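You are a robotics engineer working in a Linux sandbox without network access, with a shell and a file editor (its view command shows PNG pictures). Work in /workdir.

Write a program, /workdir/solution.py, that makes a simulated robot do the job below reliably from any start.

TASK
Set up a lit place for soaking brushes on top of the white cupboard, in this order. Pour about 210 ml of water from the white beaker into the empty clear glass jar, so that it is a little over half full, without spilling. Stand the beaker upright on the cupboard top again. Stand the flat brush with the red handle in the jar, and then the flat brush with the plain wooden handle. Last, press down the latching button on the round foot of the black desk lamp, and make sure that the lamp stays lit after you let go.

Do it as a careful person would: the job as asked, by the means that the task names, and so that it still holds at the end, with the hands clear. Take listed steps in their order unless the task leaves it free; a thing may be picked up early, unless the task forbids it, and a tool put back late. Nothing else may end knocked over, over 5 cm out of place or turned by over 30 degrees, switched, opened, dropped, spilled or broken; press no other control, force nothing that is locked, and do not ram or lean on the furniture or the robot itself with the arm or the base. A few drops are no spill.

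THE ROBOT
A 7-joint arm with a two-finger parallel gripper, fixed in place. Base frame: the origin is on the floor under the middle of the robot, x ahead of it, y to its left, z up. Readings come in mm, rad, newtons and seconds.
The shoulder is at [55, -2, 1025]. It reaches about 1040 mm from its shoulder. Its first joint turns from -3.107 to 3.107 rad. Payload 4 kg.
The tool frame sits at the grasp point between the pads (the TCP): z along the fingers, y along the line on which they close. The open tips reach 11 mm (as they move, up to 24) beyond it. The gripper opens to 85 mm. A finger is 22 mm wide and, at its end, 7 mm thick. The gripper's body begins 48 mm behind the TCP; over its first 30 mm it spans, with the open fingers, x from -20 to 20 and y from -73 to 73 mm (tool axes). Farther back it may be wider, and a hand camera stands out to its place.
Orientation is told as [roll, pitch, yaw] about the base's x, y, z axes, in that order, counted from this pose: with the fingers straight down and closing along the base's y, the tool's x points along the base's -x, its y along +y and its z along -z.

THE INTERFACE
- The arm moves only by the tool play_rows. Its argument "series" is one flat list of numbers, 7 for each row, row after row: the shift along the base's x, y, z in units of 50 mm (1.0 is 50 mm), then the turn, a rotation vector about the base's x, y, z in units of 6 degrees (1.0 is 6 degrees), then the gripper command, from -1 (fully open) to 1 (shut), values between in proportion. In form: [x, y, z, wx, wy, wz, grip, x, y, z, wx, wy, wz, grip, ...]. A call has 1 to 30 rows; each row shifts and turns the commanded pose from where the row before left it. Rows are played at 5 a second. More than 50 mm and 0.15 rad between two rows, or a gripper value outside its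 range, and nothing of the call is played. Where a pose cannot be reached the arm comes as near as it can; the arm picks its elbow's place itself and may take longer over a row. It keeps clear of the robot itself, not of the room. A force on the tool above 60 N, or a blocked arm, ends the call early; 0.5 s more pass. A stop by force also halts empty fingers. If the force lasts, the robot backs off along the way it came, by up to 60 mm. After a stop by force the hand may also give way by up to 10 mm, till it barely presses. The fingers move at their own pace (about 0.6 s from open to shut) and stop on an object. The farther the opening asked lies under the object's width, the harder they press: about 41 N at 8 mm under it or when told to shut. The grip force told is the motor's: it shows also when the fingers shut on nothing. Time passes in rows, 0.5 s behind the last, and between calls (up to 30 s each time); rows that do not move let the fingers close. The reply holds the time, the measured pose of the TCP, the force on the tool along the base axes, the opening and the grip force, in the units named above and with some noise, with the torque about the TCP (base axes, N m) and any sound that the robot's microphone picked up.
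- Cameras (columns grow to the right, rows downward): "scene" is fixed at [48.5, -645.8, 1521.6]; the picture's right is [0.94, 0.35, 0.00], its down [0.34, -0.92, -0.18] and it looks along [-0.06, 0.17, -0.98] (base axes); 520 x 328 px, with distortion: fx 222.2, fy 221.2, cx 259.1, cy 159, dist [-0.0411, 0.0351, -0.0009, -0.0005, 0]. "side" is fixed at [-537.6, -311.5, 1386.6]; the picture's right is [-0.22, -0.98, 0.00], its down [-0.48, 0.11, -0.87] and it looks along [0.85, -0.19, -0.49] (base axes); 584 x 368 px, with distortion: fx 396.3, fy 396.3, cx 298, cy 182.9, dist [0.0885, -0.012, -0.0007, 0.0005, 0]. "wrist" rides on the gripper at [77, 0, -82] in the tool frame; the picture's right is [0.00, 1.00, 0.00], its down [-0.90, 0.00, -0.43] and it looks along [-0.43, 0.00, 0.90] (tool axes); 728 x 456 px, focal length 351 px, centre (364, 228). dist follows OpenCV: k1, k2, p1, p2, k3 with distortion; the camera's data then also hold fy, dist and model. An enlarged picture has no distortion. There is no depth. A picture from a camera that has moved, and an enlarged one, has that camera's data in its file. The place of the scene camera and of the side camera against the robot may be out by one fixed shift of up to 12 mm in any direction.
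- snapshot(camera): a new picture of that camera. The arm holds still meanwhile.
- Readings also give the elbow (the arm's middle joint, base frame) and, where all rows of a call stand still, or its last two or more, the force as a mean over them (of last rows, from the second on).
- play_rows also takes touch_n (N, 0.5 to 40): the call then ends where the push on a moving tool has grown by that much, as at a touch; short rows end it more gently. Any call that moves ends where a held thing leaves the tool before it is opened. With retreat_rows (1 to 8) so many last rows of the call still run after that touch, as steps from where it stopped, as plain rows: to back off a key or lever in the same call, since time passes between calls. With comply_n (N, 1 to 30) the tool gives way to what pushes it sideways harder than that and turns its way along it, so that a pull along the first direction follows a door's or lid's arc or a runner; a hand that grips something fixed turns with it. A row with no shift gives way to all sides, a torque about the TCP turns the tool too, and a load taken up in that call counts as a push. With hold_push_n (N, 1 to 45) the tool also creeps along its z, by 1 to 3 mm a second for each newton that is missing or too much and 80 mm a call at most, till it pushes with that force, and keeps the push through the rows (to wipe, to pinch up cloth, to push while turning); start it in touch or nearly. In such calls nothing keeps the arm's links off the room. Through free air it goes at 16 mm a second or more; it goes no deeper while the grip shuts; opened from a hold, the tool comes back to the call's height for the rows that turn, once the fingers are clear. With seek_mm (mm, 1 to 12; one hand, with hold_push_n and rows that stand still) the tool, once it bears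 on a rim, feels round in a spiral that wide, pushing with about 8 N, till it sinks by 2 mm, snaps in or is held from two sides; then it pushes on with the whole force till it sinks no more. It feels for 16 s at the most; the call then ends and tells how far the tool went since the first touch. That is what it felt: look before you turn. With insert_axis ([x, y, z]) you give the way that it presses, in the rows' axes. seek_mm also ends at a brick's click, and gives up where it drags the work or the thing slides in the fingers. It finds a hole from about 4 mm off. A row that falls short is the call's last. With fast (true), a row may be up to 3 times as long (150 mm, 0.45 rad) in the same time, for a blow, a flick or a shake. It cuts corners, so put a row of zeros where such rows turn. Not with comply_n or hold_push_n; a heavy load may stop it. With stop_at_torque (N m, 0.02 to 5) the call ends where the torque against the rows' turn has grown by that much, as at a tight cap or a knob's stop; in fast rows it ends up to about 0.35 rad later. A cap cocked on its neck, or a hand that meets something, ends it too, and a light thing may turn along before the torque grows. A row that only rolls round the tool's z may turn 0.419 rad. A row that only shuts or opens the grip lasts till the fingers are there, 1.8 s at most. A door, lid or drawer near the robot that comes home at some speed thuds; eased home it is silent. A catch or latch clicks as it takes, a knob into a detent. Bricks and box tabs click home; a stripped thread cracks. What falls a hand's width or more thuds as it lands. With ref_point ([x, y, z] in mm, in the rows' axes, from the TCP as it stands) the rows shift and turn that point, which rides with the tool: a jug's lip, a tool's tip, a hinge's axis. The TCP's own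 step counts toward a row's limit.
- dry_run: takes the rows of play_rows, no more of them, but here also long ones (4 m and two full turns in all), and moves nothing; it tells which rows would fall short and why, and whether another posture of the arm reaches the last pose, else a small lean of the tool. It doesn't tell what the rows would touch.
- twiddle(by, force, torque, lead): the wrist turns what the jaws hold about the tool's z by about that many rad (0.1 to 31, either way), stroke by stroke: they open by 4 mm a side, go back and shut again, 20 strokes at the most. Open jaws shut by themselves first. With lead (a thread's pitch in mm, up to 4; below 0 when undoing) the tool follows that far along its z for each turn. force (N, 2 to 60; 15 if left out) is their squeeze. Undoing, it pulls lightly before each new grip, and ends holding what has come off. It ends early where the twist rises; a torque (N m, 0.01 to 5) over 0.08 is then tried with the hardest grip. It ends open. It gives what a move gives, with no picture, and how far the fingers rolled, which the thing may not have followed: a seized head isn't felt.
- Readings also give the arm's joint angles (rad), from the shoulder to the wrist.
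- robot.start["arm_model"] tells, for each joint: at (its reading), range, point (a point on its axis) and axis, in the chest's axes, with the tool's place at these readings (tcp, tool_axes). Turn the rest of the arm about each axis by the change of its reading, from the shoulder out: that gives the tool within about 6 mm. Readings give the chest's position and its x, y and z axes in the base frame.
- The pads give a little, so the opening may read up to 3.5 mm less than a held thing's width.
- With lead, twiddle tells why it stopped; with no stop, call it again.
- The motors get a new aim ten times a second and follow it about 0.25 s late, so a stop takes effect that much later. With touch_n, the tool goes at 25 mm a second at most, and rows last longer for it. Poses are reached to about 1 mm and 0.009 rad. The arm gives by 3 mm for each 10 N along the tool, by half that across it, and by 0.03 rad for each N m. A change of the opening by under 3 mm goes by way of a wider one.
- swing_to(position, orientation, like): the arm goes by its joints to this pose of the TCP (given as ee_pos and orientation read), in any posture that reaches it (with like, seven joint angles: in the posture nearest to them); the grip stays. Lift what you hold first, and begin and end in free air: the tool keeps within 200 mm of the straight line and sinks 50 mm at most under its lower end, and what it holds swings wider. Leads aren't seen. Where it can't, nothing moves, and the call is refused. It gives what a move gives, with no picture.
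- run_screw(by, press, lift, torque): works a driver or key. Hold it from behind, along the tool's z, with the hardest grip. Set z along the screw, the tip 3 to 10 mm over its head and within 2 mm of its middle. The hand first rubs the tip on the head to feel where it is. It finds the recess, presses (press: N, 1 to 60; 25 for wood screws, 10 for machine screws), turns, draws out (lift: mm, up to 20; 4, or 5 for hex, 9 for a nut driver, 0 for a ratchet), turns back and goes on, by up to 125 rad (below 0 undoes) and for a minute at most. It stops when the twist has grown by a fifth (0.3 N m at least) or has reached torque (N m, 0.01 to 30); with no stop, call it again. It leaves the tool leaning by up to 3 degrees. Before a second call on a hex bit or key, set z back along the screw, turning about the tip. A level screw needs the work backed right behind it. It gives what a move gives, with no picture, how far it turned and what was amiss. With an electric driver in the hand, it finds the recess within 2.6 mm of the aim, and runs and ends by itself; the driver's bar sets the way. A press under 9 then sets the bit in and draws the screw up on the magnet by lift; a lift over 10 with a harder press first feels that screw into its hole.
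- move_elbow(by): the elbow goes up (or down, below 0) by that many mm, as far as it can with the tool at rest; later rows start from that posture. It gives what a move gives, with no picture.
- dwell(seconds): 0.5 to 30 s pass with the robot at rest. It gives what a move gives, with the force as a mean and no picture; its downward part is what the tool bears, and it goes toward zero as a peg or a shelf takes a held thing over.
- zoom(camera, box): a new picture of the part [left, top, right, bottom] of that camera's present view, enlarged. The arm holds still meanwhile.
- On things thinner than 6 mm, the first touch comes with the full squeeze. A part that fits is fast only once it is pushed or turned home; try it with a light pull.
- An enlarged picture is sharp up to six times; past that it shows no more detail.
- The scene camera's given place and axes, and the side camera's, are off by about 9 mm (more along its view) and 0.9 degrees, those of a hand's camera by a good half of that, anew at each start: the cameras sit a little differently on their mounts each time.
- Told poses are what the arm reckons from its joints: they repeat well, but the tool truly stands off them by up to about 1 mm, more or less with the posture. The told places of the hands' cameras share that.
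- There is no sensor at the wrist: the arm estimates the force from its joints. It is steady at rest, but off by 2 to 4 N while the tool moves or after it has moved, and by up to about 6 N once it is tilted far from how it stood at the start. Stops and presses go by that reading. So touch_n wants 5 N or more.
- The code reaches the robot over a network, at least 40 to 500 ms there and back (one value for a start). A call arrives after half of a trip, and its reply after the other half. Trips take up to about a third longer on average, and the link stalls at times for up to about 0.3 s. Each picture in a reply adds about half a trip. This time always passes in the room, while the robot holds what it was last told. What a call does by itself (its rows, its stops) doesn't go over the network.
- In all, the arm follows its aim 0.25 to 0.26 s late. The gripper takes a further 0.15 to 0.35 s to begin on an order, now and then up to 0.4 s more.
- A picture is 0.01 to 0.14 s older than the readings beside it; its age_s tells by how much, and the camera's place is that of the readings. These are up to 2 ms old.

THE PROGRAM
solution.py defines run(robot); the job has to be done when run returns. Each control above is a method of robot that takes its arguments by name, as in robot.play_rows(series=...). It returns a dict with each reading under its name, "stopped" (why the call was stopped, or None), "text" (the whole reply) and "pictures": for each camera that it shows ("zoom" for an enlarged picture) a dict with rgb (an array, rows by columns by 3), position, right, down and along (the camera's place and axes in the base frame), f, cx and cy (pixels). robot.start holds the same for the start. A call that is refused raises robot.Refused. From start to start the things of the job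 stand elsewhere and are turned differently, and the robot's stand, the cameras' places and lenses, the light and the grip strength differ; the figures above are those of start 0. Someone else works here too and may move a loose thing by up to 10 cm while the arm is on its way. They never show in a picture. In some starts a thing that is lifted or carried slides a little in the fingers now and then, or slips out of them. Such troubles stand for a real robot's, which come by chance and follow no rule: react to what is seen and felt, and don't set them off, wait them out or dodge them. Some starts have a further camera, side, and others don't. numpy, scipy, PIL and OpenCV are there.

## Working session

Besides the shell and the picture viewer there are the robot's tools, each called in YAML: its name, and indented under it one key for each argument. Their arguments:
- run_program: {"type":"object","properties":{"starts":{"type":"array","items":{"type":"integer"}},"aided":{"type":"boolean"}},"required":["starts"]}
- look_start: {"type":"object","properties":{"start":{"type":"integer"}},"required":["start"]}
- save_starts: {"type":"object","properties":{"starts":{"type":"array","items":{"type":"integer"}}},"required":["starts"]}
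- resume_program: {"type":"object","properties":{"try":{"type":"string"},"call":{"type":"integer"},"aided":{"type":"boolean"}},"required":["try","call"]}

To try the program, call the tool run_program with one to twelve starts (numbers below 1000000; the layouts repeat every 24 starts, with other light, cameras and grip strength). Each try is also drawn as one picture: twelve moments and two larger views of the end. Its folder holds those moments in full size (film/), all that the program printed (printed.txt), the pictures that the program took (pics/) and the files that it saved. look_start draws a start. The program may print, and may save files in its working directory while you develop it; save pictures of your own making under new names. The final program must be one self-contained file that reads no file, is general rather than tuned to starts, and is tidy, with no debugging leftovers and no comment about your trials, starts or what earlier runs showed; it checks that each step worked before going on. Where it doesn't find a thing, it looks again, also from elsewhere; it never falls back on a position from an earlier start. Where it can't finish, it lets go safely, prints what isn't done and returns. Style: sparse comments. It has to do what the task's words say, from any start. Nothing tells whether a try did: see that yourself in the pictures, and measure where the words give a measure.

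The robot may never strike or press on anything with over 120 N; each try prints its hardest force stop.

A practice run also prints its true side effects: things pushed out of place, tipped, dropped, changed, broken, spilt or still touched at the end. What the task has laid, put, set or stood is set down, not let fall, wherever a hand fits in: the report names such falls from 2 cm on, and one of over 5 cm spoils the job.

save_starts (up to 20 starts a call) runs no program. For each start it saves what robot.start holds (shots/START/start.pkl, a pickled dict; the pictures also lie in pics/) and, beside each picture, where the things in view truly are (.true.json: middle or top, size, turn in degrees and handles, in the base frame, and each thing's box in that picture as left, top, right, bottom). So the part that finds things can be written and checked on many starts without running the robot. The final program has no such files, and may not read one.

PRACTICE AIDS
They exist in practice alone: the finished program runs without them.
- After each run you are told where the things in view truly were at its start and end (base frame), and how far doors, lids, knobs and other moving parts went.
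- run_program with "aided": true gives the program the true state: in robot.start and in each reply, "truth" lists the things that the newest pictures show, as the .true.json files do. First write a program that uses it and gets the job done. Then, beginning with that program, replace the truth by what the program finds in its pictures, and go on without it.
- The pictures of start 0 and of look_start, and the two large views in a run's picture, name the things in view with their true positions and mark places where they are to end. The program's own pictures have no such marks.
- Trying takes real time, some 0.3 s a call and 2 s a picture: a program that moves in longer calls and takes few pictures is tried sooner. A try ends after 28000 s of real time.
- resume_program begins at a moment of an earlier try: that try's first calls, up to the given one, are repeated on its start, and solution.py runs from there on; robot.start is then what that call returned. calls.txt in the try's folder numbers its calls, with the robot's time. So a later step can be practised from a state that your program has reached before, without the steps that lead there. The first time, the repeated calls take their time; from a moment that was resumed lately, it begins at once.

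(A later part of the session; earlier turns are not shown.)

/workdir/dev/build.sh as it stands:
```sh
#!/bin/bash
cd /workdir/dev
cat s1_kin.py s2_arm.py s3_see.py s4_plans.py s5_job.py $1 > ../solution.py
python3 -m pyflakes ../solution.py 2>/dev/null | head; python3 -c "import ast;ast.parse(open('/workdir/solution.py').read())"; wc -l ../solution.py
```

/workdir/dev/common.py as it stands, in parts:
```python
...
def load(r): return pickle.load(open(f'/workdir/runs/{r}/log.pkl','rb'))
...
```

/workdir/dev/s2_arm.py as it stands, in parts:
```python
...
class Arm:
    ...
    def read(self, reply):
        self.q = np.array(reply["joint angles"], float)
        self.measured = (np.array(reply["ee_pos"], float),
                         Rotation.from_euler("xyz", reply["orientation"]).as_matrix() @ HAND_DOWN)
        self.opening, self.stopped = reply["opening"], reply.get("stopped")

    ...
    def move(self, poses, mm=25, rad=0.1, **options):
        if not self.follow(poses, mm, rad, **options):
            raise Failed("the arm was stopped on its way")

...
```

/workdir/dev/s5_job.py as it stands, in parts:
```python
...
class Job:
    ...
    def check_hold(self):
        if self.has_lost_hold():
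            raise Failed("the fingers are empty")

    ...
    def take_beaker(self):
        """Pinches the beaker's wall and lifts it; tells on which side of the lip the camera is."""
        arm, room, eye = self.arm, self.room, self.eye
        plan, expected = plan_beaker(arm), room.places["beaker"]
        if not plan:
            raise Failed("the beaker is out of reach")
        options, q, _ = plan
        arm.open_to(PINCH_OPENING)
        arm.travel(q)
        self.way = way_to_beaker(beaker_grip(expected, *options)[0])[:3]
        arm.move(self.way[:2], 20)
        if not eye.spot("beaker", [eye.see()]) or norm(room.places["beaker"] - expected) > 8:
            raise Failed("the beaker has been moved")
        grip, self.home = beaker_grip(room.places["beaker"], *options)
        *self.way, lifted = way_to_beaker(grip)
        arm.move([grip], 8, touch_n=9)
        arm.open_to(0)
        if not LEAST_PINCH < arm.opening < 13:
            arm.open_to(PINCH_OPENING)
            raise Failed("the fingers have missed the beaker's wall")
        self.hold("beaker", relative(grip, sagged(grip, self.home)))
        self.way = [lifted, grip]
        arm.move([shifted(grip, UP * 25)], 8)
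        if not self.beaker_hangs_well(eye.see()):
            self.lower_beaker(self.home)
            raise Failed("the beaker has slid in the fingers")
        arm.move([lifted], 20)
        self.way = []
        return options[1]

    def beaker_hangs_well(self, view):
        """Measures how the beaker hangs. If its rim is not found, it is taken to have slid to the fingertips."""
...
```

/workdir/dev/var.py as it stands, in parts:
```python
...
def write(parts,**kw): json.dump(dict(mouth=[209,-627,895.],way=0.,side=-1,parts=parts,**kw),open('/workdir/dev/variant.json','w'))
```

resume_program:
  try: "050_start319"
  call: 27
  aided: true

```text
start 319: the program crashed; ended at 57 s after 1 calls; force stops 0; side effects: beaker tipped; beaker on the floor; spilled 346 ml or g; beaker was dropped, not set down; something was spilt; picture: runs/052_start319/film.png
truly, at the start (base frame, mm): white beaker middle [228.0, -372.0, 860.0], turned -3.0 degrees; water jar middle [335.0, -453.0, 847.0], turned 13.0 degrees; supply cupboard top top [494.0, -140.0, 800.0], turned -135.0 degrees; red flat brush middle [590.0, -141.0, 805.0], turned 129.0 degrees; water jar top [335.0, -453.0, 805.0], turned 13.0 degrees; wooden paste brush middle [482.0, -255.0, 806.0], turned 125.0 degrees; desk lamp switch middle [680.0, -38.0, 822.0], slid to -0.0 (shut 0.0, open 2.0); paint rag middle [360.0, -183.0, 801.0], its own corners [[214.0, -184.0, 801.0], [351.0, -323.0, 801.0], [492.0, -186.0, 802.0], [356.0, -47.0, 802.0]], 100% lying open; desk lamp middle [662.0, 46.0, 1028.0], turned -135.0 degrees
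truly, at the end (base frame, mm): white beaker middle [46.0, -423.0, 60.0], turned 47.0 degrees; water jar middle [335.0, -453.0, 847.0], turned 13.0 degrees; supply cupboard top top [494.0, -140.0, 800.0], turned -135.0 degrees; red flat brush middle [590.0, -141.0, 805.0], turned 129.0 degrees; water jar top [335.0, -453.0, 805.0], turned 13.0 degrees; wooden paste brush middle [482.0, -255.0, 806.0], turned 125.0 degrees; paint rag middle [360.0, -183.0, 801.0], its own corners [[214.0, -184.0, 801.0], [351.0, -323.0, 801.0], [492.0, -186.0, 802.0], [356.0, -47.0, 802.0]], 100% lying open
truly, parts that move: desk lamp switch slides from 0 (shut) to 2 (open) mm: -0 at the start, -0 to -0 on the way, -0 at the end
start 56.3 [210.4, -414.9, 1033.6] op 0.0 gf 33.2 [1.3, 2.7, 0.1] [-0.25, 0.22, -0.17] None [([67.0, -479.0, 222.0], 29.0, 140)]
Traceback (most recent call last):
  File "solution.py", line 8, in run
    show("snap", robot.snapshot(camera="wrist"))
    ~~~~^^^^^^^^^^^^^^^^^^^^^^^^^^^^^^^^^^^^^^^^
  File "solution.py", line 5, in show
    print(tag, round(r["clock"],2), r["ee_pos"], "op", r["opening"], "gf", r["gripper_force"], r["contact_force"], r.get("ft_torque"), r.get("stopped"), [(x["centre"], x.get("yaw"), x.get("tilt")) for x in t])
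                     ~^^^^^^^^^
KeyError: 'clock'
```

```bash
cd /workdir; cat > solution.py <<'EOF'
import numpy as np
def run(robot):
    def show(tag, r):
        t = [x for x in r.get("truth", []) if x["name"] == "white beaker"]
        rel = (np.array(t[0]["centre"]) - r["ee_pos"]).round(0) if t else None
        print(tag, round(r["clock"],2), r["ee_pos"], "op", r["opening"], "gf", r["gripper_force"], r["contact_force"], r.get("stopped"), rel, [(x.get("yaw"), x.get("tilt")) for x in t])
    show("start", robot.start)
    for k in range(12):
        r = robot.play_rows(series=[0,0,0.16,0,0,0,1])
        r["truth"] = robot.snapshot(camera="wrist")["truth"]
        show("up", r)
        if r["opening"] < 1: break
EOF
```

```text
(no output)
```

resume_program:
  try: "050_start314"
  call: 26
  aided: true

```text
start 314: the program ran to its end; ended at 67 s after 20 calls; force stops 0; side effects: spilled 8 ml or g; spilled 7 ml, which were soaked up; beaker was dropped, not set down; something was spilt; picture: runs/053_start314/film.png
truly, at the start (base frame, mm): white beaker middle [56.0, -640.0, 860.0], turned 12.0 degrees; water jar middle [95.0, -426.0, 847.0], turned 135.0 degrees; supply cupboard top top [400.0, -498.0, 800.0], turned -180.0 degrees; red flat brush middle [504.0, -543.0, 805.0], turned -98.0 degrees; water jar top [95.0, -426.0, 805.0], turned 135.0 degrees; wooden paste brush middle [273.0, -590.0, 805.0], turned 85.0 degrees; desk lamp switch middle [603.0, -558.0, 822.0], slid to -0.0 (shut 0.0, open 2.0); paint rag middle [275.0, -434.0, 801.0], its own corners [[171.0, -332.0, 801.0], [170.0, -527.0, 801.0], [367.0, -529.0, 802.0], [368.0, -335.0, 802.0]], 100% lying open
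truly, at the end (base frame, mm): white beaker middle [121.0, -560.0, 860.0], turned 57.0 degrees; water jar middle [95.0, -426.0, 847.0], turned 135.0 degrees; supply cupboard top top [400.0, -498.0, 800.0], turned -180.0 degrees; red flat brush middle [504.0, -543.0, 805.0], turned -98.0 degrees; water jar top [95.0, -426.0, 805.0], turned 135.0 degrees; wooden paste brush middle [273.0, -590.0, 805.0], turned 85.0 degrees; desk lamp switch middle [603.0, -558.0, 822.0], slid to -0.0 (shut 0.0, open 2.0); paint rag middle [275.0, -434.0, 801.0], its own corners [[171.0, -332.0, 801.0], [170.0, -527.0, 801.0], [367.0, -529.0, 802.0], [368.0, -335.0, 802.0]], 100% lying open
truly, parts that move: desk lamp switch slides from 0 (shut) to 2 (open) mm: -0 at the start, -0 to -0 on the way, -0 at the end
start 54.9 [89.5, -607.1, 932.4] op 6.8 gf 23.7 [0.7, -1.7, -2.7] None [-30. -30. -49.] [(12.0, 2)]
up 55.9 [90.0, -606.9, 940.7] op 6.8 gf 23.9 [1.6, -1.3, -4.0] None [-30. -30. -50.] [(12.0, 2)]
up 57.1 [90.1, -606.9, 948.4] op 6.8 gf 24.3 [0.4, -0.6, -5.5] None [-29. -30. -49.] [(12.0, 2)]
up 58.2 [89.4, -606.9, 957.3] op 6.8 gf 24.0 [-0.1, 0.5, -6.5] None [-29. -30. -49.] [(12.0, 2)]
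up 59.4 [90.2, -607.3, 965.3] op 6.8 gf 23.3 [1.1, -1.7, -4.6] None [-29. -30. -49.] [(12.0, 2)]
up 60.6 [89.6, -607.4, 972.2] op 6.8 gf 23.6 [0.9, -1.4, -4.8] None [-30. -30. -50.] [(12.0, 3)]
up 61.8 [89.2, -606.4, 981.0] op 6.8 gf 23.7 [0.2, -2.0, -5.0] None [-29. -31. -50.] [(12.0, 2)]
up 63.0 [89.7, -607.3, 989.3] op 6.8 gf 23.9 [0.1, -1.3, -5.7] None [-30. -30. -50.] [(12.0, 2)]
up 64.1 [90.0, -607.2, 996.9] op 6.8 gf 23.8 [0.6, -1.6, -4.5] None [-29. -30. -50.] [(12.0, 2)]
up 65.3 [90.3, -607.6, 1006.4] op 12.0 gf 0.0 [0.3, -0.5, -1.3] None [  26.   41. -145.] [(51.0, 0)]
up 66.5 [89.6, -606.9, 1005.0] op 0.0 gf 19.7 [-0.2, -1.0, 1.2] stopped in row 1: the held thing left the tool; the commanded pose is now the measured one [  31.   47. -145.] [(57.0, 0)]
```

```bash
cd /workdir; cat > dev/x_deep.py <<'EOF'
import numpy as np
def run(robot):
    def show(tag, r):
        s = robot.snapshot(camera="wrist")
        t = [x for x in s["truth"] if x["name"] == "white beaker"]
        rel = (np.array(t[0]["centre"]) - r["ee_pos"]).round(0) if t else None
        print(tag, round(r["clock"],2), r["ee_pos"], "op", r["opening"], "gf", r["gripper_force"], r["contact_force"], r.get("stopped"), rel, [(x.get("yaw"), x.get("tilt")) for x in t])
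    show("start", robot.start)
    if DEEP: show("down", robot.play_rows(series=[0,0,-DEEP/100,0,0,0,-0.012]*2, touch_n=9))
    show("shut", robot.play_rows(series=[0,0,0,0,0,0,1]))
    show("25", robot.play_rows(series=[0,0,0.125,0,0,0,1]*4))
    show("125", robot.play_rows(series=[0,0,0.4,0,0,0,1]*5))
    show("wait", robot.dwell(seconds=1))
EOF
(echo "DEEP=10"; cat dev/x_deep.py) > solution.py; grep -n "BEAKER_" dev/s3_see.py | head; python3 - <<'EOF'
import json,glob
f=sorted(glob.glob('/workdir/shots/0/pics/*scene*.true.json'))[0]
for t in json.load(open(f)) if isinstance(json.load(open(f)),list) else json.load(open(f)).get('things',[]):
    if 'beaker' in t['name']: print(t)
EOF
```

```text
146:         "beaker": Ring("step", BEAKER_IN, BEAKER_HEIGHT, 1.1, 0.12, least_share=0.62, darkest=-1.35)}
233:    return BEAKER_IN - BEAKER_TAPER * (BEAKER_HEIGHT - height)
239:    return np.pi * beaker_radius((height + BEAKER_FLOOR) / 2) ** 2 * (height - BEAKER_FLOOR) / 1000
278:    radii = np.add.outer([BEAKER_IN + 0.2, BEAKER_OUT + 0.4], [-1.5, -0.5, 0.5, 1.5])
{'name': 'white beaker', 'centre': [29.0, -477.0, 860.0], 'size': [96.0, 94.0, 120.0], 'yaw': -25.0, 'tilt': 0, 'foot_top_z': [800.0, 920.0], 'box': [260, 127, 294, 165]}
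```

resume_program:
  try: "050_start314"
  call: 23
  aided: true

```text
start 314: the program ran to its end; ended at 62 s after 11 calls; force stops 0; side effects: spilled 8 ml or g; something was spilt; picture: runs/054_start314/film.png
truly, at the start (base frame, mm): white beaker middle [56.0, -640.0, 860.0], turned 12.0 degrees; water jar middle [95.0, -426.0, 847.0], turned 135.0 degrees; supply cupboard top top [400.0, -498.0, 800.0], turned -180.0 degrees; red flat brush middle [504.0, -543.0, 805.0], turned -98.0 degrees; water jar top [95.0, -426.0, 805.0], turned 135.0 degrees; wooden paste brush middle [273.0, -590.0, 805.0], turned 85.0 degrees; desk lamp switch middle [603.0, -558.0, 822.0], slid to -0.0 (shut 0.0, open 2.0); paint rag middle [275.0, -434.0, 801.0], its own corners [[171.0, -332.0, 801.0], [170.0, -527.0, 801.0], [367.0, -529.0, 802.0], [368.0, -335.0, 802.0]], 100% lying open
truly, at the end (base frame, mm): white beaker middle [118.0, -597.0, 860.0], turned -8.0 degrees; water jar middle [95.0, -426.0, 847.0], turned 135.0 degrees; supply cupboard top top [400.0, -498.0, 800.0], turned -180.0 degrees; red flat brush middle [504.0, -543.0, 805.0], turned -98.0 degrees; water jar top [95.0, -426.0, 805.0], turned 135.0 degrees; wooden paste brush middle [273.0, -590.0, 805.0], turned 85.0 degrees; desk lamp switch middle [603.0, -558.0, 822.0], slid to -0.0 (shut 0.0, open 2.0); paint rag middle [275.0, -434.0, 801.0], its own corners [[171.0, -332.0, 801.0], [170.0, -527.0, 801.0], [367.0, -529.0, 801.0], [368.0, -335.0, 802.0]], 100% lying open
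truly, parts that move: desk lamp switch slides from 0 (shut) to 2 (open) mm: -0 at the start, -0 to -0 on the way, -0 at the end
start 51.3 [90.1, -607.0, 908.0] op 42.4 gf 0.1 [0.8, 0.0, -0.2] None [-34. -33. -48.] [(12.0, 0)]
down 52.7 [90.1, -606.7, 897.7] op 42.4 gf 0.0 [0.6, -1.1, 0.2] None [-34. -33. -38.] [(12.0, 0)]
shut 54.8 [89.9, -607.5, 899.7] op 8.8 gf 23.0 [1.5, -1.9, 3.3] None [-32. -26. -39.] [(8.0, 1)]
25 56.7 [89.4, -606.9, 922.4] op 8.3 gf 24.1 [0.6, -1.1, -3.5] None [-31. -26. -40.] [(7.0, 3)]
125 59.6 [89.4, -607.4, 1023.1] op 0.0 gf 19.7 [1.8, -1.0, 0.3] stopped in row 5: the held thing left the tool; the commanded pose is now the measured one [  29.   10. -163.] [(-8.0, 0)]
wait 61.6 [89.4, -607.4, 1023.1] op 0.0 gf 19.3 [1.8, -0.9, 0.2] None [  29.   10. -163.] [(-8.0, 0)]
```

```bash
cd /workdir/dev; python3 - <<'EOF'
s=open('s5_job.py').read()
old="""        arm.move([lifted], 20)
        self.way = []
        return options[1]
"""
new="""        arm.move([lifted], 20)
        self.way = []
        self.check_hold()
        return options[1]
"""
assert s.count(old)==1
open('s5_job.py','w').write(s.replace(old,new))
EOF
./build.sh trace.py; cd /workdir; python3 dev/ends.py 050; cat dev/ends.py
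```

```text
1952 ../solution.py
import sys,glob,cv2,numpy as np
ims=[]
for r in sorted(glob.glob(f'/workdir/runs/{sys.argv[1]}_*')):
    fs=sorted(f for f in glob.glob(r+'/film/*.png'))
    sc=[f for f in fs if 'wrist' not in f]
    a,b=cv2.imread(sc[0]),cv2.imread(sc[-1])
    im=np.hstack([cv2.resize(x,(300,190),interpolation=cv2.INTER_AREA) for x in (a,b)]); cv2.putText(im,r.split('start')[1],(5,18),0,0.6,(0,255,255),2); ims.append(im)
while len(ims)%3: ims.append(ims[0]*0)
cv2.imwrite('/workdir/pics/a.png',np.vstack([np.hstack(ims[i:i+3]) for i in range(0,len(ims),3)]))
```

View /workdir/pics/a.png

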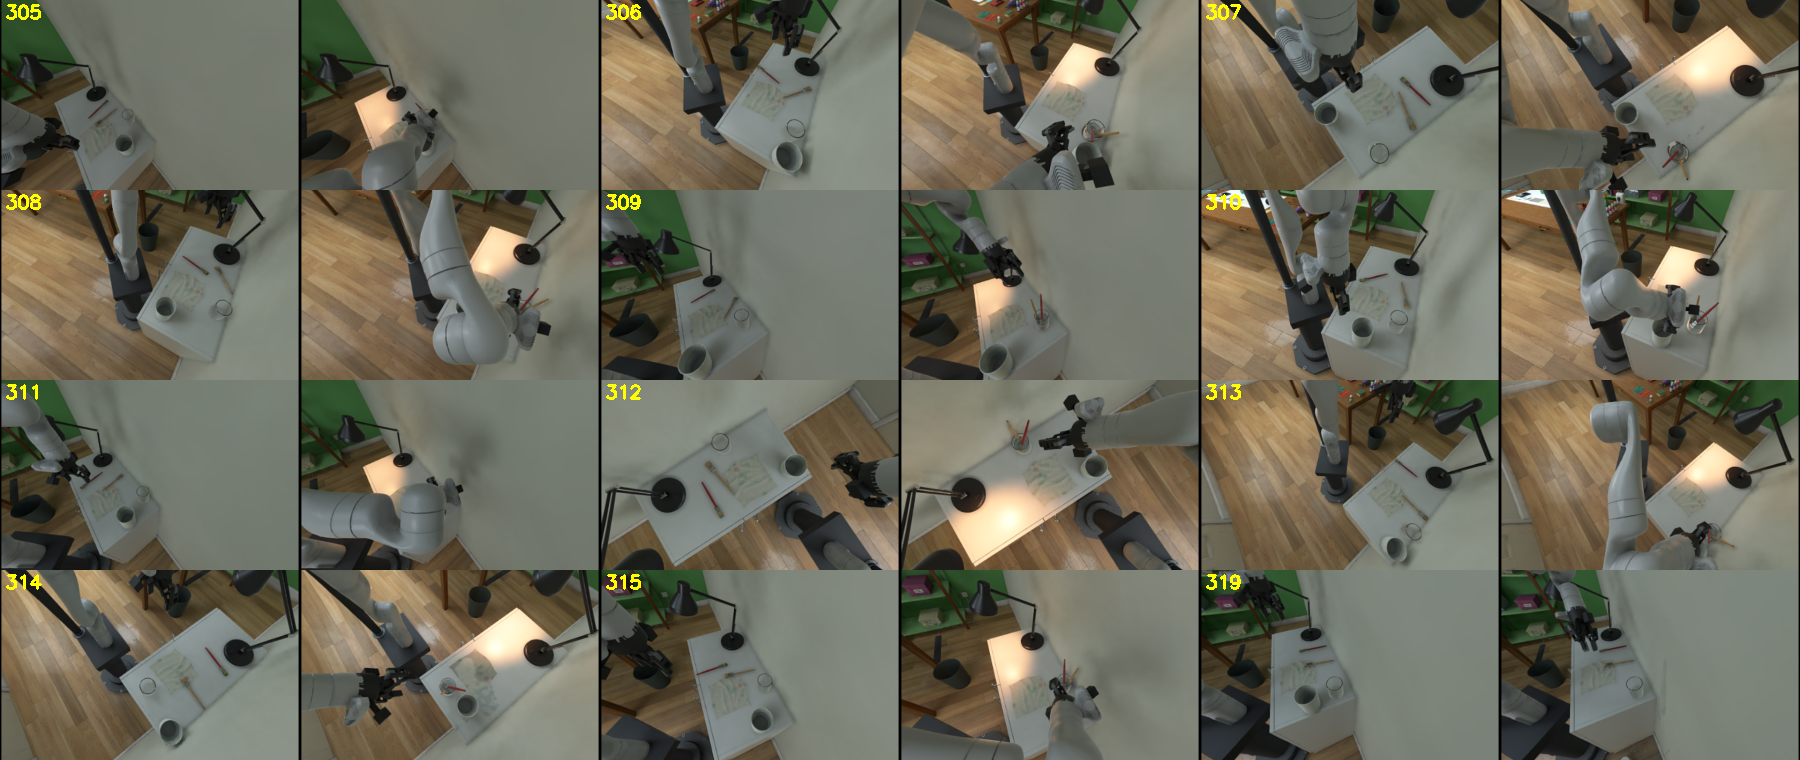

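```bash
cd /workdir/dev; mkdir -p bak5; cp s?_*.py bak5/; ./build.sh; cd ..; python3 -m py_compile solution.py && tail -5 solution.py; grep -n "open(\|pickle\|truth" solution.py
```

```text
1881 ../solution.py
                job.let_go()
            except (Failed, robot.Refused) as trouble:
                print(f"The hand could not be cleared: {trouble}.")
            return
    print(", but ".join(["Both brushes stand in the water and the lamp is lit", *job.faults]) + ".")
```

run_program:
  starts: [320,321,322,323,324,325,326,327,328,329,330,331]

```text
start 320: the program ran to its end; ended at 288 s after 133 calls; force stops 0; side effects: none; picture: runs/055_start320/film.png
truly, at the start (base frame, mm): white beaker middle [62.0, -482.0, 860.0], turned 166.0 degrees; water jar middle [209.0, -627.0, 847.0], turned -168.0 degrees; supply cupboard top top [400.0, -498.0, 800.0], turned 180.0 degrees; red flat brush middle [466.0, -482.0, 805.0], turned -71.0 degrees; water jar top [209.0, -627.0, 805.0], turned -168.0 degrees; wooden paste brush middle [349.0, -590.0, 805.0], turned -80.0 degrees
truly, at the end (base frame, mm): white beaker middle [61.0, -482.0, 860.0], turned 163.0 degrees; water jar middle [209.0, -627.0, 847.0], turned -168.0 degrees; supply cupboard top top [400.0, -498.0, 800.0], turned 180.0 degrees; red flat brush middle [232.0, -628.0, 887.0], turned 173.0 degrees; water jar top [209.0, -627.0, 805.0], turned -168.0 degrees; wooden paste brush middle [209.0, -659.0, 903.0], turned 89.0 degrees; desk lamp switch middle [603.0, -558.0, 822.0], slid to -0.0 (shut 0.0, open 2.0); paint rag middle [275.0, -434.0, 801.0], its own corners [[171.0, -332.0, 801.0], [170.0, -527.0, 801.0], [366.0, -530.0, 802.0], [368.0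, -335.0, 802.0]], 100% lying open
truly, parts that move: desk lamp switch slides from 0 (shut) to 2 (open) mm: -0 at the start, -0 to 2 on the way, -0 at the end; right supply cupboard door turns from 0 (shut) to 108 (open) degrees: 0 at the start, 0 to 0 on the way, 0 at the end; left supply cupboard door turns from 0 (shut) to 108 (open) degrees: 0 at the start, 0 to 0 on the way, 0 at the end
The jar holds about 209 ml.
Both brushes stand in the water and the lamp is lit.

start 321: the program ran to its end; ended at 337 s after 154 calls; force stops 0; side effects: none; picture: runs/055_start321/film.png
truly, at the start (base frame, mm): white beaker middle [290.0, -427.0, 860.0], turned 91.0 degrees; water jar middle [492.0, -371.0, 847.0], turned -137.0 degrees; supply cupboard top top [529.0, -175.0, 800.0], turned -135.0 degrees; red flat brush middle [545.0, -61.0, 805.0], turned -35.0 degrees; water jar top [492.0, -371.0, 805.0], turned -137.0 degrees; wooden paste brush middle [621.0, -262.0, 805.0], turned -162.0 degrees; desk lamp switch middle [715.0, -74.0, 822.0], slid to -0.0 (shut 0.0, open 2.0); paint rag middle [396.0, -218.0, 801.0], its own corners [[249.0, -220.0, 801.0], [387.0, -358.0, 801.0], [527.0, -221.0, 802.0], [391.0, -83.0, 802.0]], 100% lying open
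truly, at the end (base frame, mm): white beaker middle [287.0, -430.0, 860.0], turned 94.0 degrees; water jar middle [492.0, -371.0, 847.0], turned -137.0 degrees; supply cupboard top top [529.0, -175.0, 800.0], turned -135.0 degrees; red flat brush middle [515.0, -364.0, 886.0], turned -164.0 degrees; water jar top [492.0, -371.0, 805.0], turned -137.0 degrees; wooden paste brush middle [500.0, -401.0, 904.0], turned 102.0 degrees; desk lamp switch middle [715.0, -74.0, 822.0], slid to -0.0 (shut 0.0, open 2.0); paint rag middle [411.0, -214.0, 811.0], its own corners [[279.0, -221.0, 801.0], [435.0, -337.0, 801.0], [458.0, -190.0, 801.0], [432.0, -98.0, 802.0]], 73% lying open
truly, parts that move: desk lamp switch slides from 0 (shut) to 2 (open) mm: -0 at the start, -0 to 1.7 on the way, -0 at the end; right supply cupboard door turns from 0 (shut) to 108 (open) degrees: 0 at the start, 0 to 0 on the way, 0 at the end; left supply cupboard door turns from 0 (shut) to 108 (open) degrees: 0 at the start, 0 to 0 on the way, 0 at the end
The jar holds about 211 ml.
Both brushes stand in the water and the lamp is lit.

start 322: the program ran to its end; ended at 330 s after 163 calls; force stops 0; side effects: none; picture: runs/055_start322/film.png
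truly, at the start (base frame, mm): white beaker middle [200.0, -355.0, 860.0], turned 154.0 degrees; water jar middle [386.0, -509.0, 847.0], turned -103.0 degrees; supply cupboard top top [494.0, -211.0, 800.0], turned -135.0 degrees; red flat brush middle [567.0, -106.0, 805.0], turned -53.0 degrees; water jar top [386.0, -509.0, 805.0], turned -103.0 degrees; wooden paste brush middle [519.0, -265.0, 805.0], turned 107.0 degrees; desk lamp switch middle [680.0, -109.0, 822.0], slid to -0.0 (shut 0.0, open 2.0); desk lamp middle [662.0, -25.0, 1028.0], turned -135.0 degrees; paint rag middle [360.0, -254.0, 801.0], its own corners [[214.0, -255.0, 801.0], [351.0, -394.0, 801.0], [492.0, -256.0, 802.0], [356.0, -118.0, 802.0]], 100% lying open
truly, at the end (base frame, mm): white beaker middle [200.0, -354.0, 860.0], turned 156.0 degrees; water jar middle [386.0, -509.0, 847.0], turned -103.0 degrees; supply cupboard top top [494.0, -211.0, 800.0], turned -135.0 degrees; red flat brush middle [365.0, -519.0, 886.0], turned 30.0 degrees; water jar top [386.0, -509.0, 805.0], turned -103.0 degrees; wooden paste brush middle [393.0, -540.0, 899.0], turned 104.0 degrees; desk lamp switch middle [680.0, -109.0, 822.0], slid to -0.0 (shut 0.0, open 2.0); paint rag middle [360.0, -254.0, 801.0], its own corners [[214.0, -255.0, 801.0], [351.0, -394.0, 801.0], [492.0, -256.0, 802.0], [356.0, -118.0, 802.0]], 100% lying open
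truly, parts that move: desk lamp switch slides from 0 (shut) to 2 (open) mm: -0 at the start, -0 to 1.6 on the way, -0 at the end; right supply cupboard door turns from 0 (shut) to 108 (open) degrees: 0 at the start, 0 to 0 on the way, 0 at the end; left supply cupboard door turns from 0 (shut) to 108 (open) degrees: 0 at the start, 0 to 0 on the way, 0 at the end
The jar holds about 211 ml.
Both brushes stand in the water and the lamp is lit.

start 323: the program ran to its end; ended at 274 s after 147 calls; force stops 0; side effects: none; picture: runs/055_start323/film.png
truly, at the start (base frame, mm): white beaker middle [33.0, -457.0, 860.0], turned -162.0 degrees; water jar middle [49.0, -609.0, 847.0], turned -42.0 degrees; supply cupboard top top [350.0, -498.0, 800.0], turned 180.0 degrees; red flat brush middle [373.0, -404.0, 805.0], turned 96.0 degrees; water jar top [49.0, -609.0, 805.0], turned -42.0 degrees; wooden paste brush middle [383.0, -586.0, 805.0], turned -6.0 degrees; desk lamp switch middle [553.0, -558.0, 822.0], slid to -0.0 (shut 0.0, open 2.0); paint rag middle [225.0, -434.0, 801.0], its own corners [[121.0, -332.0, 801.0], [120.0, -527.0, 801.0], [316.0, -529.0, 802.0], [318.0, -335.0, 802.0]], 100% lying open
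truly, at the end (base frame, mm): white beaker middle [31.0, -457.0, 860.0], turned -169.0 degrees; water jar middle [49.0, -609.0, 847.0], turned -42.0 degrees; supply cupboard top top [350.0, -498.0, 800.0], turned 180.0 degrees; red flat brush middle [29.0, -622.0, 886.0], turned 30.0 degrees; water jar top [49.0, -609.0, 805.0], turned -42.0 degrees; wooden paste brush middle [27.0, -586.0, 904.0], turned -46.0 degrees; desk lamp switch middle [553.0, -558.0, 822.0], slid to -0.0 (shut 0.0, open 2.0); paint rag middle [225.0, -434.0, 801.0], its own corners [[121.0, -332.0, 801.0], [120.0, -527.0, 801.0], [316.0, -530.0, 802.0], [318.0, -335.0, 802.0]], 100% lying open
truly, parts that move: desk lamp switch slides from 0 (shut) to 2 (open) mm: -0 at the start, -0 to 1.5 on the way, -0 at the end; right supply cupboard door turns from 0 (shut) to 108 (open) degrees: 0 at the start, 0 to 0 on the way, 0 at the end; left supply cupboard door turns from 0 (shut) to 108 (open) degrees: 0 at the start, 0 to 0 on the way, 0 at the end
The jar holds about 212 ml.
Trying again: the arm was stopped on its way.
The wooden brush has slipped out of the fingers.
Both brushes stand in the water and the lamp is lit.

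start 324: the program ran to its end; ended at 441 s after 212 calls; force stops 0; side effects: none; picture: runs/055_start324/film.png
truly, at the start (base frame, mm): white beaker middle [76.0, -599.0, 860.0], turned 152.0 degrees; water jar middle [225.0, -647.0, 847.0], turned -18.0 degrees; supply cupboard top top [400.0, -498.0, 800.0], turned 180.0 degrees; red flat brush middle [488.0, -472.0, 805.0], turned -120.0 degrees; water jar top [225.0, -647.0, 805.0], turned -18.0 degrees; wooden paste brush middle [387.0, -485.0, 805.0], turned 87.0 degrees; desk lamp switch middle [603.0, -558.0, 822.0], slid to -0.0 (shut 0.0, open 2.0); paint rag middle [275.0, -434.0, 801.0], its own corners [[171.0, -332.0, 801.0], [170.0, -527.0, 801.0], [366.0, -530.0, 802.0], [368.0, -335.0, 802.0]], 100% lying open
truly, at the end (base frame, mm): white beaker middle [76.0, -599.0, 860.0], turned 147.0 degrees; water jar middle [225.0, -647.0, 847.0], turned -18.0 degrees; supply cupboard top top [400.0, -498.0, 800.0], turned 180.0 degrees; red flat brush middle [248.0, -646.0, 887.0], turned 176.0 degrees; water jar top [225.0, -647.0, 805.0], turned -18.0 degrees; wooden paste brush middle [225.0, -678.0, 903.0], turned 88.0 degrees; desk lamp switch middle [603.0, -558.0, 822.0], slid to -0.0 (shut 0.0, open 2.0); paint rag middle [281.0, -441.0, 801.0], its own corners [[168.0, -348.0, 801.0], [183.0, -542.0, 801.0], [379.0, -529.0, 802.0], [365.0, -335.0, 802.0]], 100% lying open
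truly, parts that move: desk lamp switch slides from 0 (shut) to 2 (open) mm: -0 at the start, -0 to 1.5 on the way, -0 at the end; left supply cupboard door turns from 0 (shut) to 108 (open) degrees: 0 at the start, 0 to 0 on the way, 0 at the end; right supply cupboard door turns from 0 (shut) to 108 (open) degrees: 0 at the start, 0 to 0 on the way, 0 at the end
The jar holds about 208 ml.
Trying again: the arm was stopped on its way.
The red brush has slipped out of the fingers.
Trying again: the arm was stopped on its way.
The wooden brush has slipped out of the fingers.
Both brushes stand in the water and the lamp is lit.

start 325: the program ran to its end; ended at 283 s after 136 calls; force stops 0; side effects: none; picture: runs/055_start325/film.png
truly, at the start (base frame, mm): white beaker middle [192.0, -228.0, 860.0], turned -79.0 degrees; water jar middle [324.0, -392.0, 847.0], turned -79.0 degrees; supply cupboard top top [529.0, -104.0, 800.0], turned -135.0 degrees; red flat brush middle [561.0, -6.0, 805.0], turned 145.0 degrees; water jar top [324.0, -392.0, 805.0], turned -79.0 degrees; wooden paste brush middle [595.0, -233.0, 805.0], turned -124.0 degrees; desk lamp switch middle [715.0, -3.0, 822.0], slid to -0.0 (shut 0.0, open 2.0); paint rag middle [396.0, -148.0, 801.0], its own corners [[250.0, -149.0, 801.0], [387.0, -287.0, 801.0], [528.0, -150.0, 802.0], [391.0, -12.0, 802.0]], 100% lying open
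truly, at the end (base frame, mm): white beaker middle [189.0, -224.0, 860.0], turned -84.0 degrees; water jar middle [324.0, -392.0, 847.0], turned -79.0 degrees; supply cupboard top top [529.0, -104.0, 800.0], turned -135.0 degrees; red flat brush middle [312.0, -411.0, 886.0], turned 61.0 degrees; water jar top [324.0, -392.0, 805.0], turned -79.0 degrees; wooden paste brush middle [292.0, -391.0, 904.0], turned 7.0 degrees; desk lamp switch middle [715.0, -3.0, 822.0], slid to -0.0 (shut 0.0, open 2.0); paint rag middle [396.0, -148.0, 801.0], its own corners [[250.0, -149.0, 801.0], [387.0, -287.0, 801.0], [528.0, -150.0, 802.0], [391.0, -12.0, 802.0]], 100% lying open
truly, parts that move: desk lamp switch slides from 0 (shut) to 2 (open) mm: -0 at the start, -0 to 1.7 on the way, -0 at the end; right supply cupboard door turns from 0 (shut) to 108 (open) degrees: 0 at the start, 0 to 0 on the way, 0 at the end; left supply cupboard door turns from 0 (shut) to 108 (open) degrees: 0 at the start, 0 to 0 on the way, 0 at the end
The jar holds about 211 ml.
Both brushes stand in the water and the lamp is lit.

start 326: the program ran to its end; ended at 288 s after 137 calls; force stops 0; side effects: none; picture: runs/055_start326/film.png
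truly, at the start (base frame, mm): white beaker middle [209.0, -363.0, 860.0], turned -65.0 degrees; water jar middle [342.0, -556.0, 847.0], turned -12.0 degrees; supply cupboard top top [529.0, -246.0, 800.0], turned -135.0 degrees; red flat brush middle [584.0, -191.0, 805.0], turned -31.0 degrees; water jar top [342.0, -556.0, 805.0], turned -12.0 degrees; wooden paste brush middle [616.0, -364.0, 805.0], turned 43.0 degrees; desk lamp switch middle [715.0, -144.0, 822.0], slid to -0.0 (shut 0.0, open 2.0); paint rag middle [396.0, -289.0, 801.0], its own corners [[250.0, -290.0, 801.0], [387.0, -429.0, 801.0], [528.0, -292.0, 802.0], [392.0, -153.0, 802.0]], 100% lying open
truly, at the end (base frame, mm): white beaker middle [207.0, -362.0, 860.0], turned -64.0 degrees; water jar middle [342.0, -556.0, 847.0], turned -12.0 degrees; supply cupboard top top [529.0, -246.0, 800.0], turned -135.0 degrees; red flat brush middle [360.0, -571.0, 886.0], turned 135.0 degrees; water jar top [342.0, -556.0, 805.0], turned -12.0 degrees; wooden paste brush middle [320.0, -578.0, 904.0], turned 43.0 degrees; desk lamp switch middle [715.0, -144.0, 822.0], slid to -0.0 (shut 0.0, open 2.0); paint rag middle [396.0, -289.0, 801.0], its own corners [[250.0, -290.0, 801.0], [387.0, -429.0, 801.0], [528.0, -292.0, 802.0], [392.0, -153.0, 802.0]], 100% lying open
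truly, parts that move: desk lamp switch slides from 0 (shut) to 2 (open) mm: -0 at the start, -0 to 1.7 on the way, -0 at the end; right supply cupboard door turns from 0 (shut) to 108 (open) degrees: 0 at the start, 0 to 0 on the way, 0 at the end; left supply cupboard door turns from 0 (shut) to 108 (open) degrees: 0 at the start, 0 to 0 on the way, 0 at the end
The jar holds about 212 ml.
Both brushes stand in the water and the lamp is lit.

start 327: the program ran to its end; ended at 301 s after 153 calls; force stops 0; side effects: none; picture: runs/055_start327/film.png
truly, at the start (base frame, mm): white beaker middle [392.0, -496.0, 860.0], turned 10.0 degrees; water jar middle [482.0, -377.0, 847.0], turned -121.0 degrees; supply cupboard top top [529.0, -175.0, 800.0], turned -135.0 degrees; red flat brush middle [565.0, -70.0, 805.0], turned -21.0 degrees; water jar top [482.0, -377.0, 805.0], turned -121.0 degrees; wooden paste brush middle [615.0, -278.0, 805.0], turned 64.0 degrees; desk lamp switch middle [715.0, -74.0, 822.0], slid to -0.0 (shut 0.0, open 2.0); paint rag middle [396.0, -218.0, 801.0], its own corners [[250.0, -220.0, 801.0], [387.0, -358.0, 801.0], [528.0, -221.0, 802.0], [392.0, -83.0, 802.0]], 100% lying open
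truly, at the end (base frame, mm): white beaker middle [390.0, -496.0, 860.0], turned 7.0 degrees; water jar middle [482.0, -377.0, 847.0], turned -121.0 degrees; supply cupboard top top [529.0, -175.0, 800.0], turned -135.0 degrees; red flat brush middle [506.0, -374.0, 886.0], turned -169.0 degrees; water jar top [482.0, -377.0, 805.0], turned -121.0 degrees; wooden paste brush middle [490.0, -408.0, 904.0], turned 100.0 degrees; desk lamp switch middle [715.0, -74.0, 822.0], slid to -0.0 (shut 0.0, open 2.0); paint rag middle [396.0, -218.0, 801.0], its own corners [[250.0, -220.0, 801.0], [387.0, -358.0, 801.0], [528.0, -221.0, 802.0], [392.0, -83.0, 802.0]], 100% lying open
truly, parts that move: desk lamp switch slides from 0 (shut) to 2 (open) mm: -0 at the start, -0 to 1.6 on the way, -0 at the end; left supply cupboard door turns from 0 (shut) to 108 (open) degrees: 0 at the start, 0 to 0 on the way, 0 at the end; right supply cupboard door turns from 0 (shut) to 108 (open) degrees: 0 at the start, 0 to 0 on the way, 0 at the end
The jar holds about 208 ml.
Both brushes stand in the water and the lamp is lit.

start 328: the program ran to its end; ended at 311 s after 145 calls; force stops 0; side effects: none; picture: runs/055_start328/film.png
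truly, at the start (base frame, mm): white beaker middle [258.0, -269.0, 860.0], turned -3.0 degrees; water jar middle [407.0, -479.0, 847.0], turned 123.0 degrees; supply cupboard top top [564.0, -140.0, 800.0], turned -135.0 degrees; red flat brush middle [588.0, -54.0, 805.0], turned 116.0 degrees; water jar top [407.0, -479.0, 805.0], turned 123.0 degrees; wooden paste brush middle [553.0, -350.0, 805.0], turned -168.0 degrees; desk lamp switch middle [750.0, -38.0, 822.0], slid to -0.0 (shut 0.0, open 2.0); paint rag middle [431.0, -183.0, 801.0], its own corners [[285.0, -184.0, 801.0], [422.0, -323.0, 801.0], [563.0, -186.0, 802.0], [427.0, -47.0, 802.0]], 100% lying open; desk lamp middle [732.0, 46.0, 1028.0], turned -135.0 degrees
truly, at the end (base frame, mm): white beaker middle [260.0, -272.0, 860.0], turned -3.0 degrees; water jar middle [407.0, -479.0, 847.0], turned 123.0 degrees; supply cupboard top top [564.0, -140.0, 800.0], turned -135.0 degrees; red flat brush middle [387.0, -491.0, 887.0], turned 36.0 degrees; water jar top [407.0, -479.0, 805.0], turned 123.0 degrees; wooden paste brush middle [415.0, -509.0, 903.0], turned 100.0 degrees; paint rag middle [431.0, -183.0, 801.0], its own corners [[285.0, -184.0, 801.0], [422.0, -323.0, 801.0], [563.0, -186.0, 802.0], [427.0, -47.0, 802.0]], 100% lying open
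truly, parts that move: desk lamp switch slides from 0 (shut) to 2 (open) mm: -0 at the start, -0 to 1.7 on the way, -0 at the end; right supply cupboard door turns from 0 (shut) to 108 (open) degrees: 0 at the start, 0 to 0 on the way, 0 at the end; left supply cupboard door turns from 0 (shut) to 108 (open) degrees: 0 at the start, 0 to 0 on the way, 0 at the end
The jar holds about 208 ml.
Both brushes stand in the water and the lamp is lit.

start 329: the program ran to its end; ended at 291 s after 145 calls; force stops 0; side effects: none; picture: runs/055_start329/film.png
truly, at the start (base frame, mm): white beaker middle [407.0, -493.0, 860.0], turned 171.0 degrees; water jar middle [594.0, -476.0, 847.0], turned 11.0 degrees; supply cupboard top top [600.0, -246.0, 800.0], turned -135.0 degrees; red flat brush middle [682.0, -211.0, 805.0], turned -28.0 degrees; water jar top [594.0, -476.0, 805.0], turned 11.0 degrees; wooden paste brush middle [612.0, -294.0, 805.0], turned 141.0 degrees; desk lamp switch middle [786.0, -144.0, 822.0], slid to -0.0 (shut 0.0, open 2.0); paint rag middle [467.0, -289.0, 801.0], its own corners [[321.0, -290.0, 801.0], [457.0, -429.0, 801.0], [598.0, -291.0, 801.0], [464.0, -153.0, 802.0]], 100% lying open
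truly, at the end (base frame, mm): white beaker middle [410.0, -494.0, 860.0], turned 175.0 degrees; water jar middle [594.0, -476.0, 847.0], turned 11.0 degrees; supply cupboard top top [600.0, -246.0, 800.0], turned -135.0 degrees; red flat brush middle [606.0, -456.0, 886.0], turned -115.0 degrees; water jar top [594.0, -476.0, 805.0], turned 11.0 degrees; wooden paste brush middle [567.0, -461.0, 905.0], turned -33.0 degrees; paint rag middle [468.0, -289.0, 801.0], its own corners [[322.0, -288.0, 801.0], [457.0, -428.0, 801.0], [599.0, -292.0, 802.0], [465.0, -153.0, 802.0]], 100% lying open; desk lamp middle [768.0, -60.0, 1028.0], turned -135.0 degrees
truly, parts that move: desk lamp switch slides from 0 (shut) to 2 (open) mm: -0 at the start, -0 to 1.5 on the way, -0 at the end; left supply cupboard door turns from 0 (shut) to 108 (open) degrees: 0 at the start, 0 to 0 on the way, 0 at the end; right supply cupboard door turns from 0 (shut) to 108 (open) degrees: 0 at the start, 0 to 0 on the way, 0 at the end
The jar holds about 212 ml.
Both brushes stand in the water and the lamp is lit.

start 330: the program ran to its end; ended at 277 s after 135 calls; force stops 0; side effects: none; picture: runs/055_start330/film.png
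truly, at the start (base frame, mm): white beaker middle [361.0, -517.0, 860.0], turned 139.0 degrees; water jar middle [444.0, -435.0, 847.0], turned 161.0 degrees; supply cupboard top top [529.0, -175.0, 800.0], turned -135.0 degrees; red flat brush middle [479.0, -51.0, 805.0], turned 115.0 degrees; water jar top [444.0, -435.0, 805.0], turned 161.0 degrees; wooden paste brush middle [600.0, -237.0, 805.0], turned 4.0 degrees; desk lamp switch middle [715.0, -74.0, 822.0], slid to -0.0 (shut 0.0, open 2.0); paint rag middle [396.0, -218.0, 801.0], its own corners [[250.0, -220.0, 801.0], [387.0, -358.0, 801.0], [528.0, -221.0, 801.0], [392.0, -83.0, 802.0]], 100% lying open; desk lamp middle [697.0, 10.0, 1028.0], turned -135.0 degrees
truly, at the end (base frame, mm): white beaker middle [360.0, -517.0, 860.0], turned 140.0 degrees; water jar middle [444.0, -435.0, 847.0], turned 161.0 degrees; supply cupboard top top [529.0, -175.0, 800.0], turned -135.0 degrees; red flat brush middle [423.0, -447.0, 886.0], turned 33.0 degrees; water jar top [444.0, -435.0, 805.0], turned 161.0 degrees; wooden paste brush middle [454.0, -465.0, 900.0], turned 108.0 degrees; desk lamp switch middle [715.0, -74.0, 822.0], slid to -0.0 (shut 0.0, open 2.0); paint rag middle [396.0, -218.0, 801.0], its own corners [[250.0, -220.0, 801.0], [387.0, -358.0, 801.0], [528.0, -221.0, 802.0], [392.0, -83.0, 802.0]], 100% lying open
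truly, parts that move: desk lamp switch slides from 0 (shut) to 2 (open) mm: -0 at the start, -0 to 1.6 on the way, -0 at the end; left supply cupboard door turns from 0 (shut) to 108 (open) degrees: 0 at the start, 0 to 0 on the way, 0 at the end; right supply cupboard door turns from 0 (shut) to 108 (open) degrees: 0 at the start, 0 to 0 on the way, 0 at the end
The jar holds about 213 ml.
Both brushes stand in the water and the lamp is lit.

start 331: the program ran to its end; ended at 311 s after 156 calls; force stops 0; side effects: none; picture: runs/055_start331/film.png
truly, at the start (base frame, mm): white beaker middle [-1.0, -381.0, 860.0], turned 141.0 degrees; water jar middle [88.0, -641.0, 847.0], turned -95.0 degrees; supply cupboard top top [350.0, -498.0, 800.0], turned 180.0 degrees; red flat brush middle [427.0, -535.0, 805.0], turned 98.0 degrees; water jar top [88.0, -641.0, 805.0], turned -95.0 degrees; wooden paste brush middle [323.0, -582.0, 805.0], turned -107.0 degrees; desk lamp switch middle [553.0, -558.0, 822.0], slid to -0.0 (shut 0.0, open 2.0); paint rag middle [225.0, -434.0, 801.0], its own corners [[121.0, -332.0, 801.0], [120.0, -527.0, 801.0], [316.0, -529.0, 802.0], [318.0, -335.0, 802.0]], 100% lying open
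truly, at the end (base frame, mm): white beaker middle [-1.0, -382.0, 860.0], turned 132.0 degrees; water jar middle [88.0, -641.0, 847.0], turned -95.0 degrees; supply cupboard top top [350.0, -498.0, 800.0], turned 180.0 degrees; red flat brush middle [65.0, -633.0, 887.0], turned -9.0 degrees; water jar top [88.0, -641.0, 805.0], turned -95.0 degrees; wooden paste brush middle [71.0, -669.0, 900.0], turned 61.0 degrees; desk lamp switch middle [553.0, -558.0, 822.0], slid to -0.0 (shut 0.0, open 2.0); paint rag middle [225.0, -434.0, 801.0], its own corners [[121.0, -332.0, 801.0], [120.0, -527.0, 801.0], [316.0, -529.0, 802.0], [318.0, -335.0, 802.0]], 100% lying open
truly, parts that move: desk lamp switch slides from 0 (shut) to 2 (open) mm: -0 at the start, -0 to 1.6 on the way, -0 at the end; right supply cupboard door turns from 0 (shut) to 108 (open) degrees: 0 at the start, 0 to 0 on the way, 0 at the end; left supply cupboard door turns from 0 (shut) to 108 (open) degrees: 0 at the start, 0 to 0 on the way, 0 at the end
The jar holds about 208 ml.
Both brushes stand in the water and the lamp is lit.
```

```bash
cd /workdir; python3 dev/ends.py 055; grep -h -o "[0-9]*% lying open" -r runs/*/printed.txt | sort | uniq -c | head; ls runs/055_start321/film runs/055_start321/pics | tr '\n' ' '
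```

```text
runs/055_start321/film: 00_0s.png 01_18s.png 02_48s.png 03_68s.png 04_87s.png 05_108s.png 06_139s.png 07_169s.png 08_202s.png 09_238s.png 10_302s.png 11_337s.png  runs/055_start321/pics: 000_scene.json 000_scene.png 000_side.json 000_side.png 000_wrist.json 000_wrist.png 003_wrist.json 003_wrist.png 005_wrist.json 005_wrist.png 008_wrist.json 008_wrist.png 011_wrist.json 011_wrist.png 014_wrist.json 014_wrist.png 016_wrist.json 016_wrist.png 019_wrist.json 019_wrist.png 021_wrist.json 021_wrist.png 024_wrist.json 024_wrist.png 029_wrist.json 029_wrist.png 034_wrist.json 034_wrist.png 038_wrist.json 038_wrist.png 042_wrist.json 042_wrist.png 046_wrist.json 046_wrist.png 055_wrist.json 055_wrist.png 063_wrist.json 063_wrist.png 067_wrist.json 067_wrist.png 069_wrist.json 069_wrist.png 073_wrist.json 073_wrist.png 075_wrist.json 075_wrist.png 082_wrist.json 082_wrist.png 092_wrist.json 092_wrist.png 094_wrist.json 094_wrist.png 102_wrist.json 102_wrist.png 105_wrist.json 105_wrist.png 107_wrist.json 107_wrist.png 112_wrist.json 112_wrist.png 126_wrist.json 126_wrist.png 130_wrist.json 130_wrist.png 149_wrist.json 149_wrist.png 151_wrist.json 151_wrist.png 159_wrist.json 159_wrist.png 161_wrist.json 161_wrist.png 165_wrist.json 165_wrist.png 171_wrist.json 171_wrist.png 174_wrist.json 174_wrist.png 182_wrist.json 182_wrist.png 186_wrist.json 186_wrist.png 189_wrist.json 189_wrist.png 
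```

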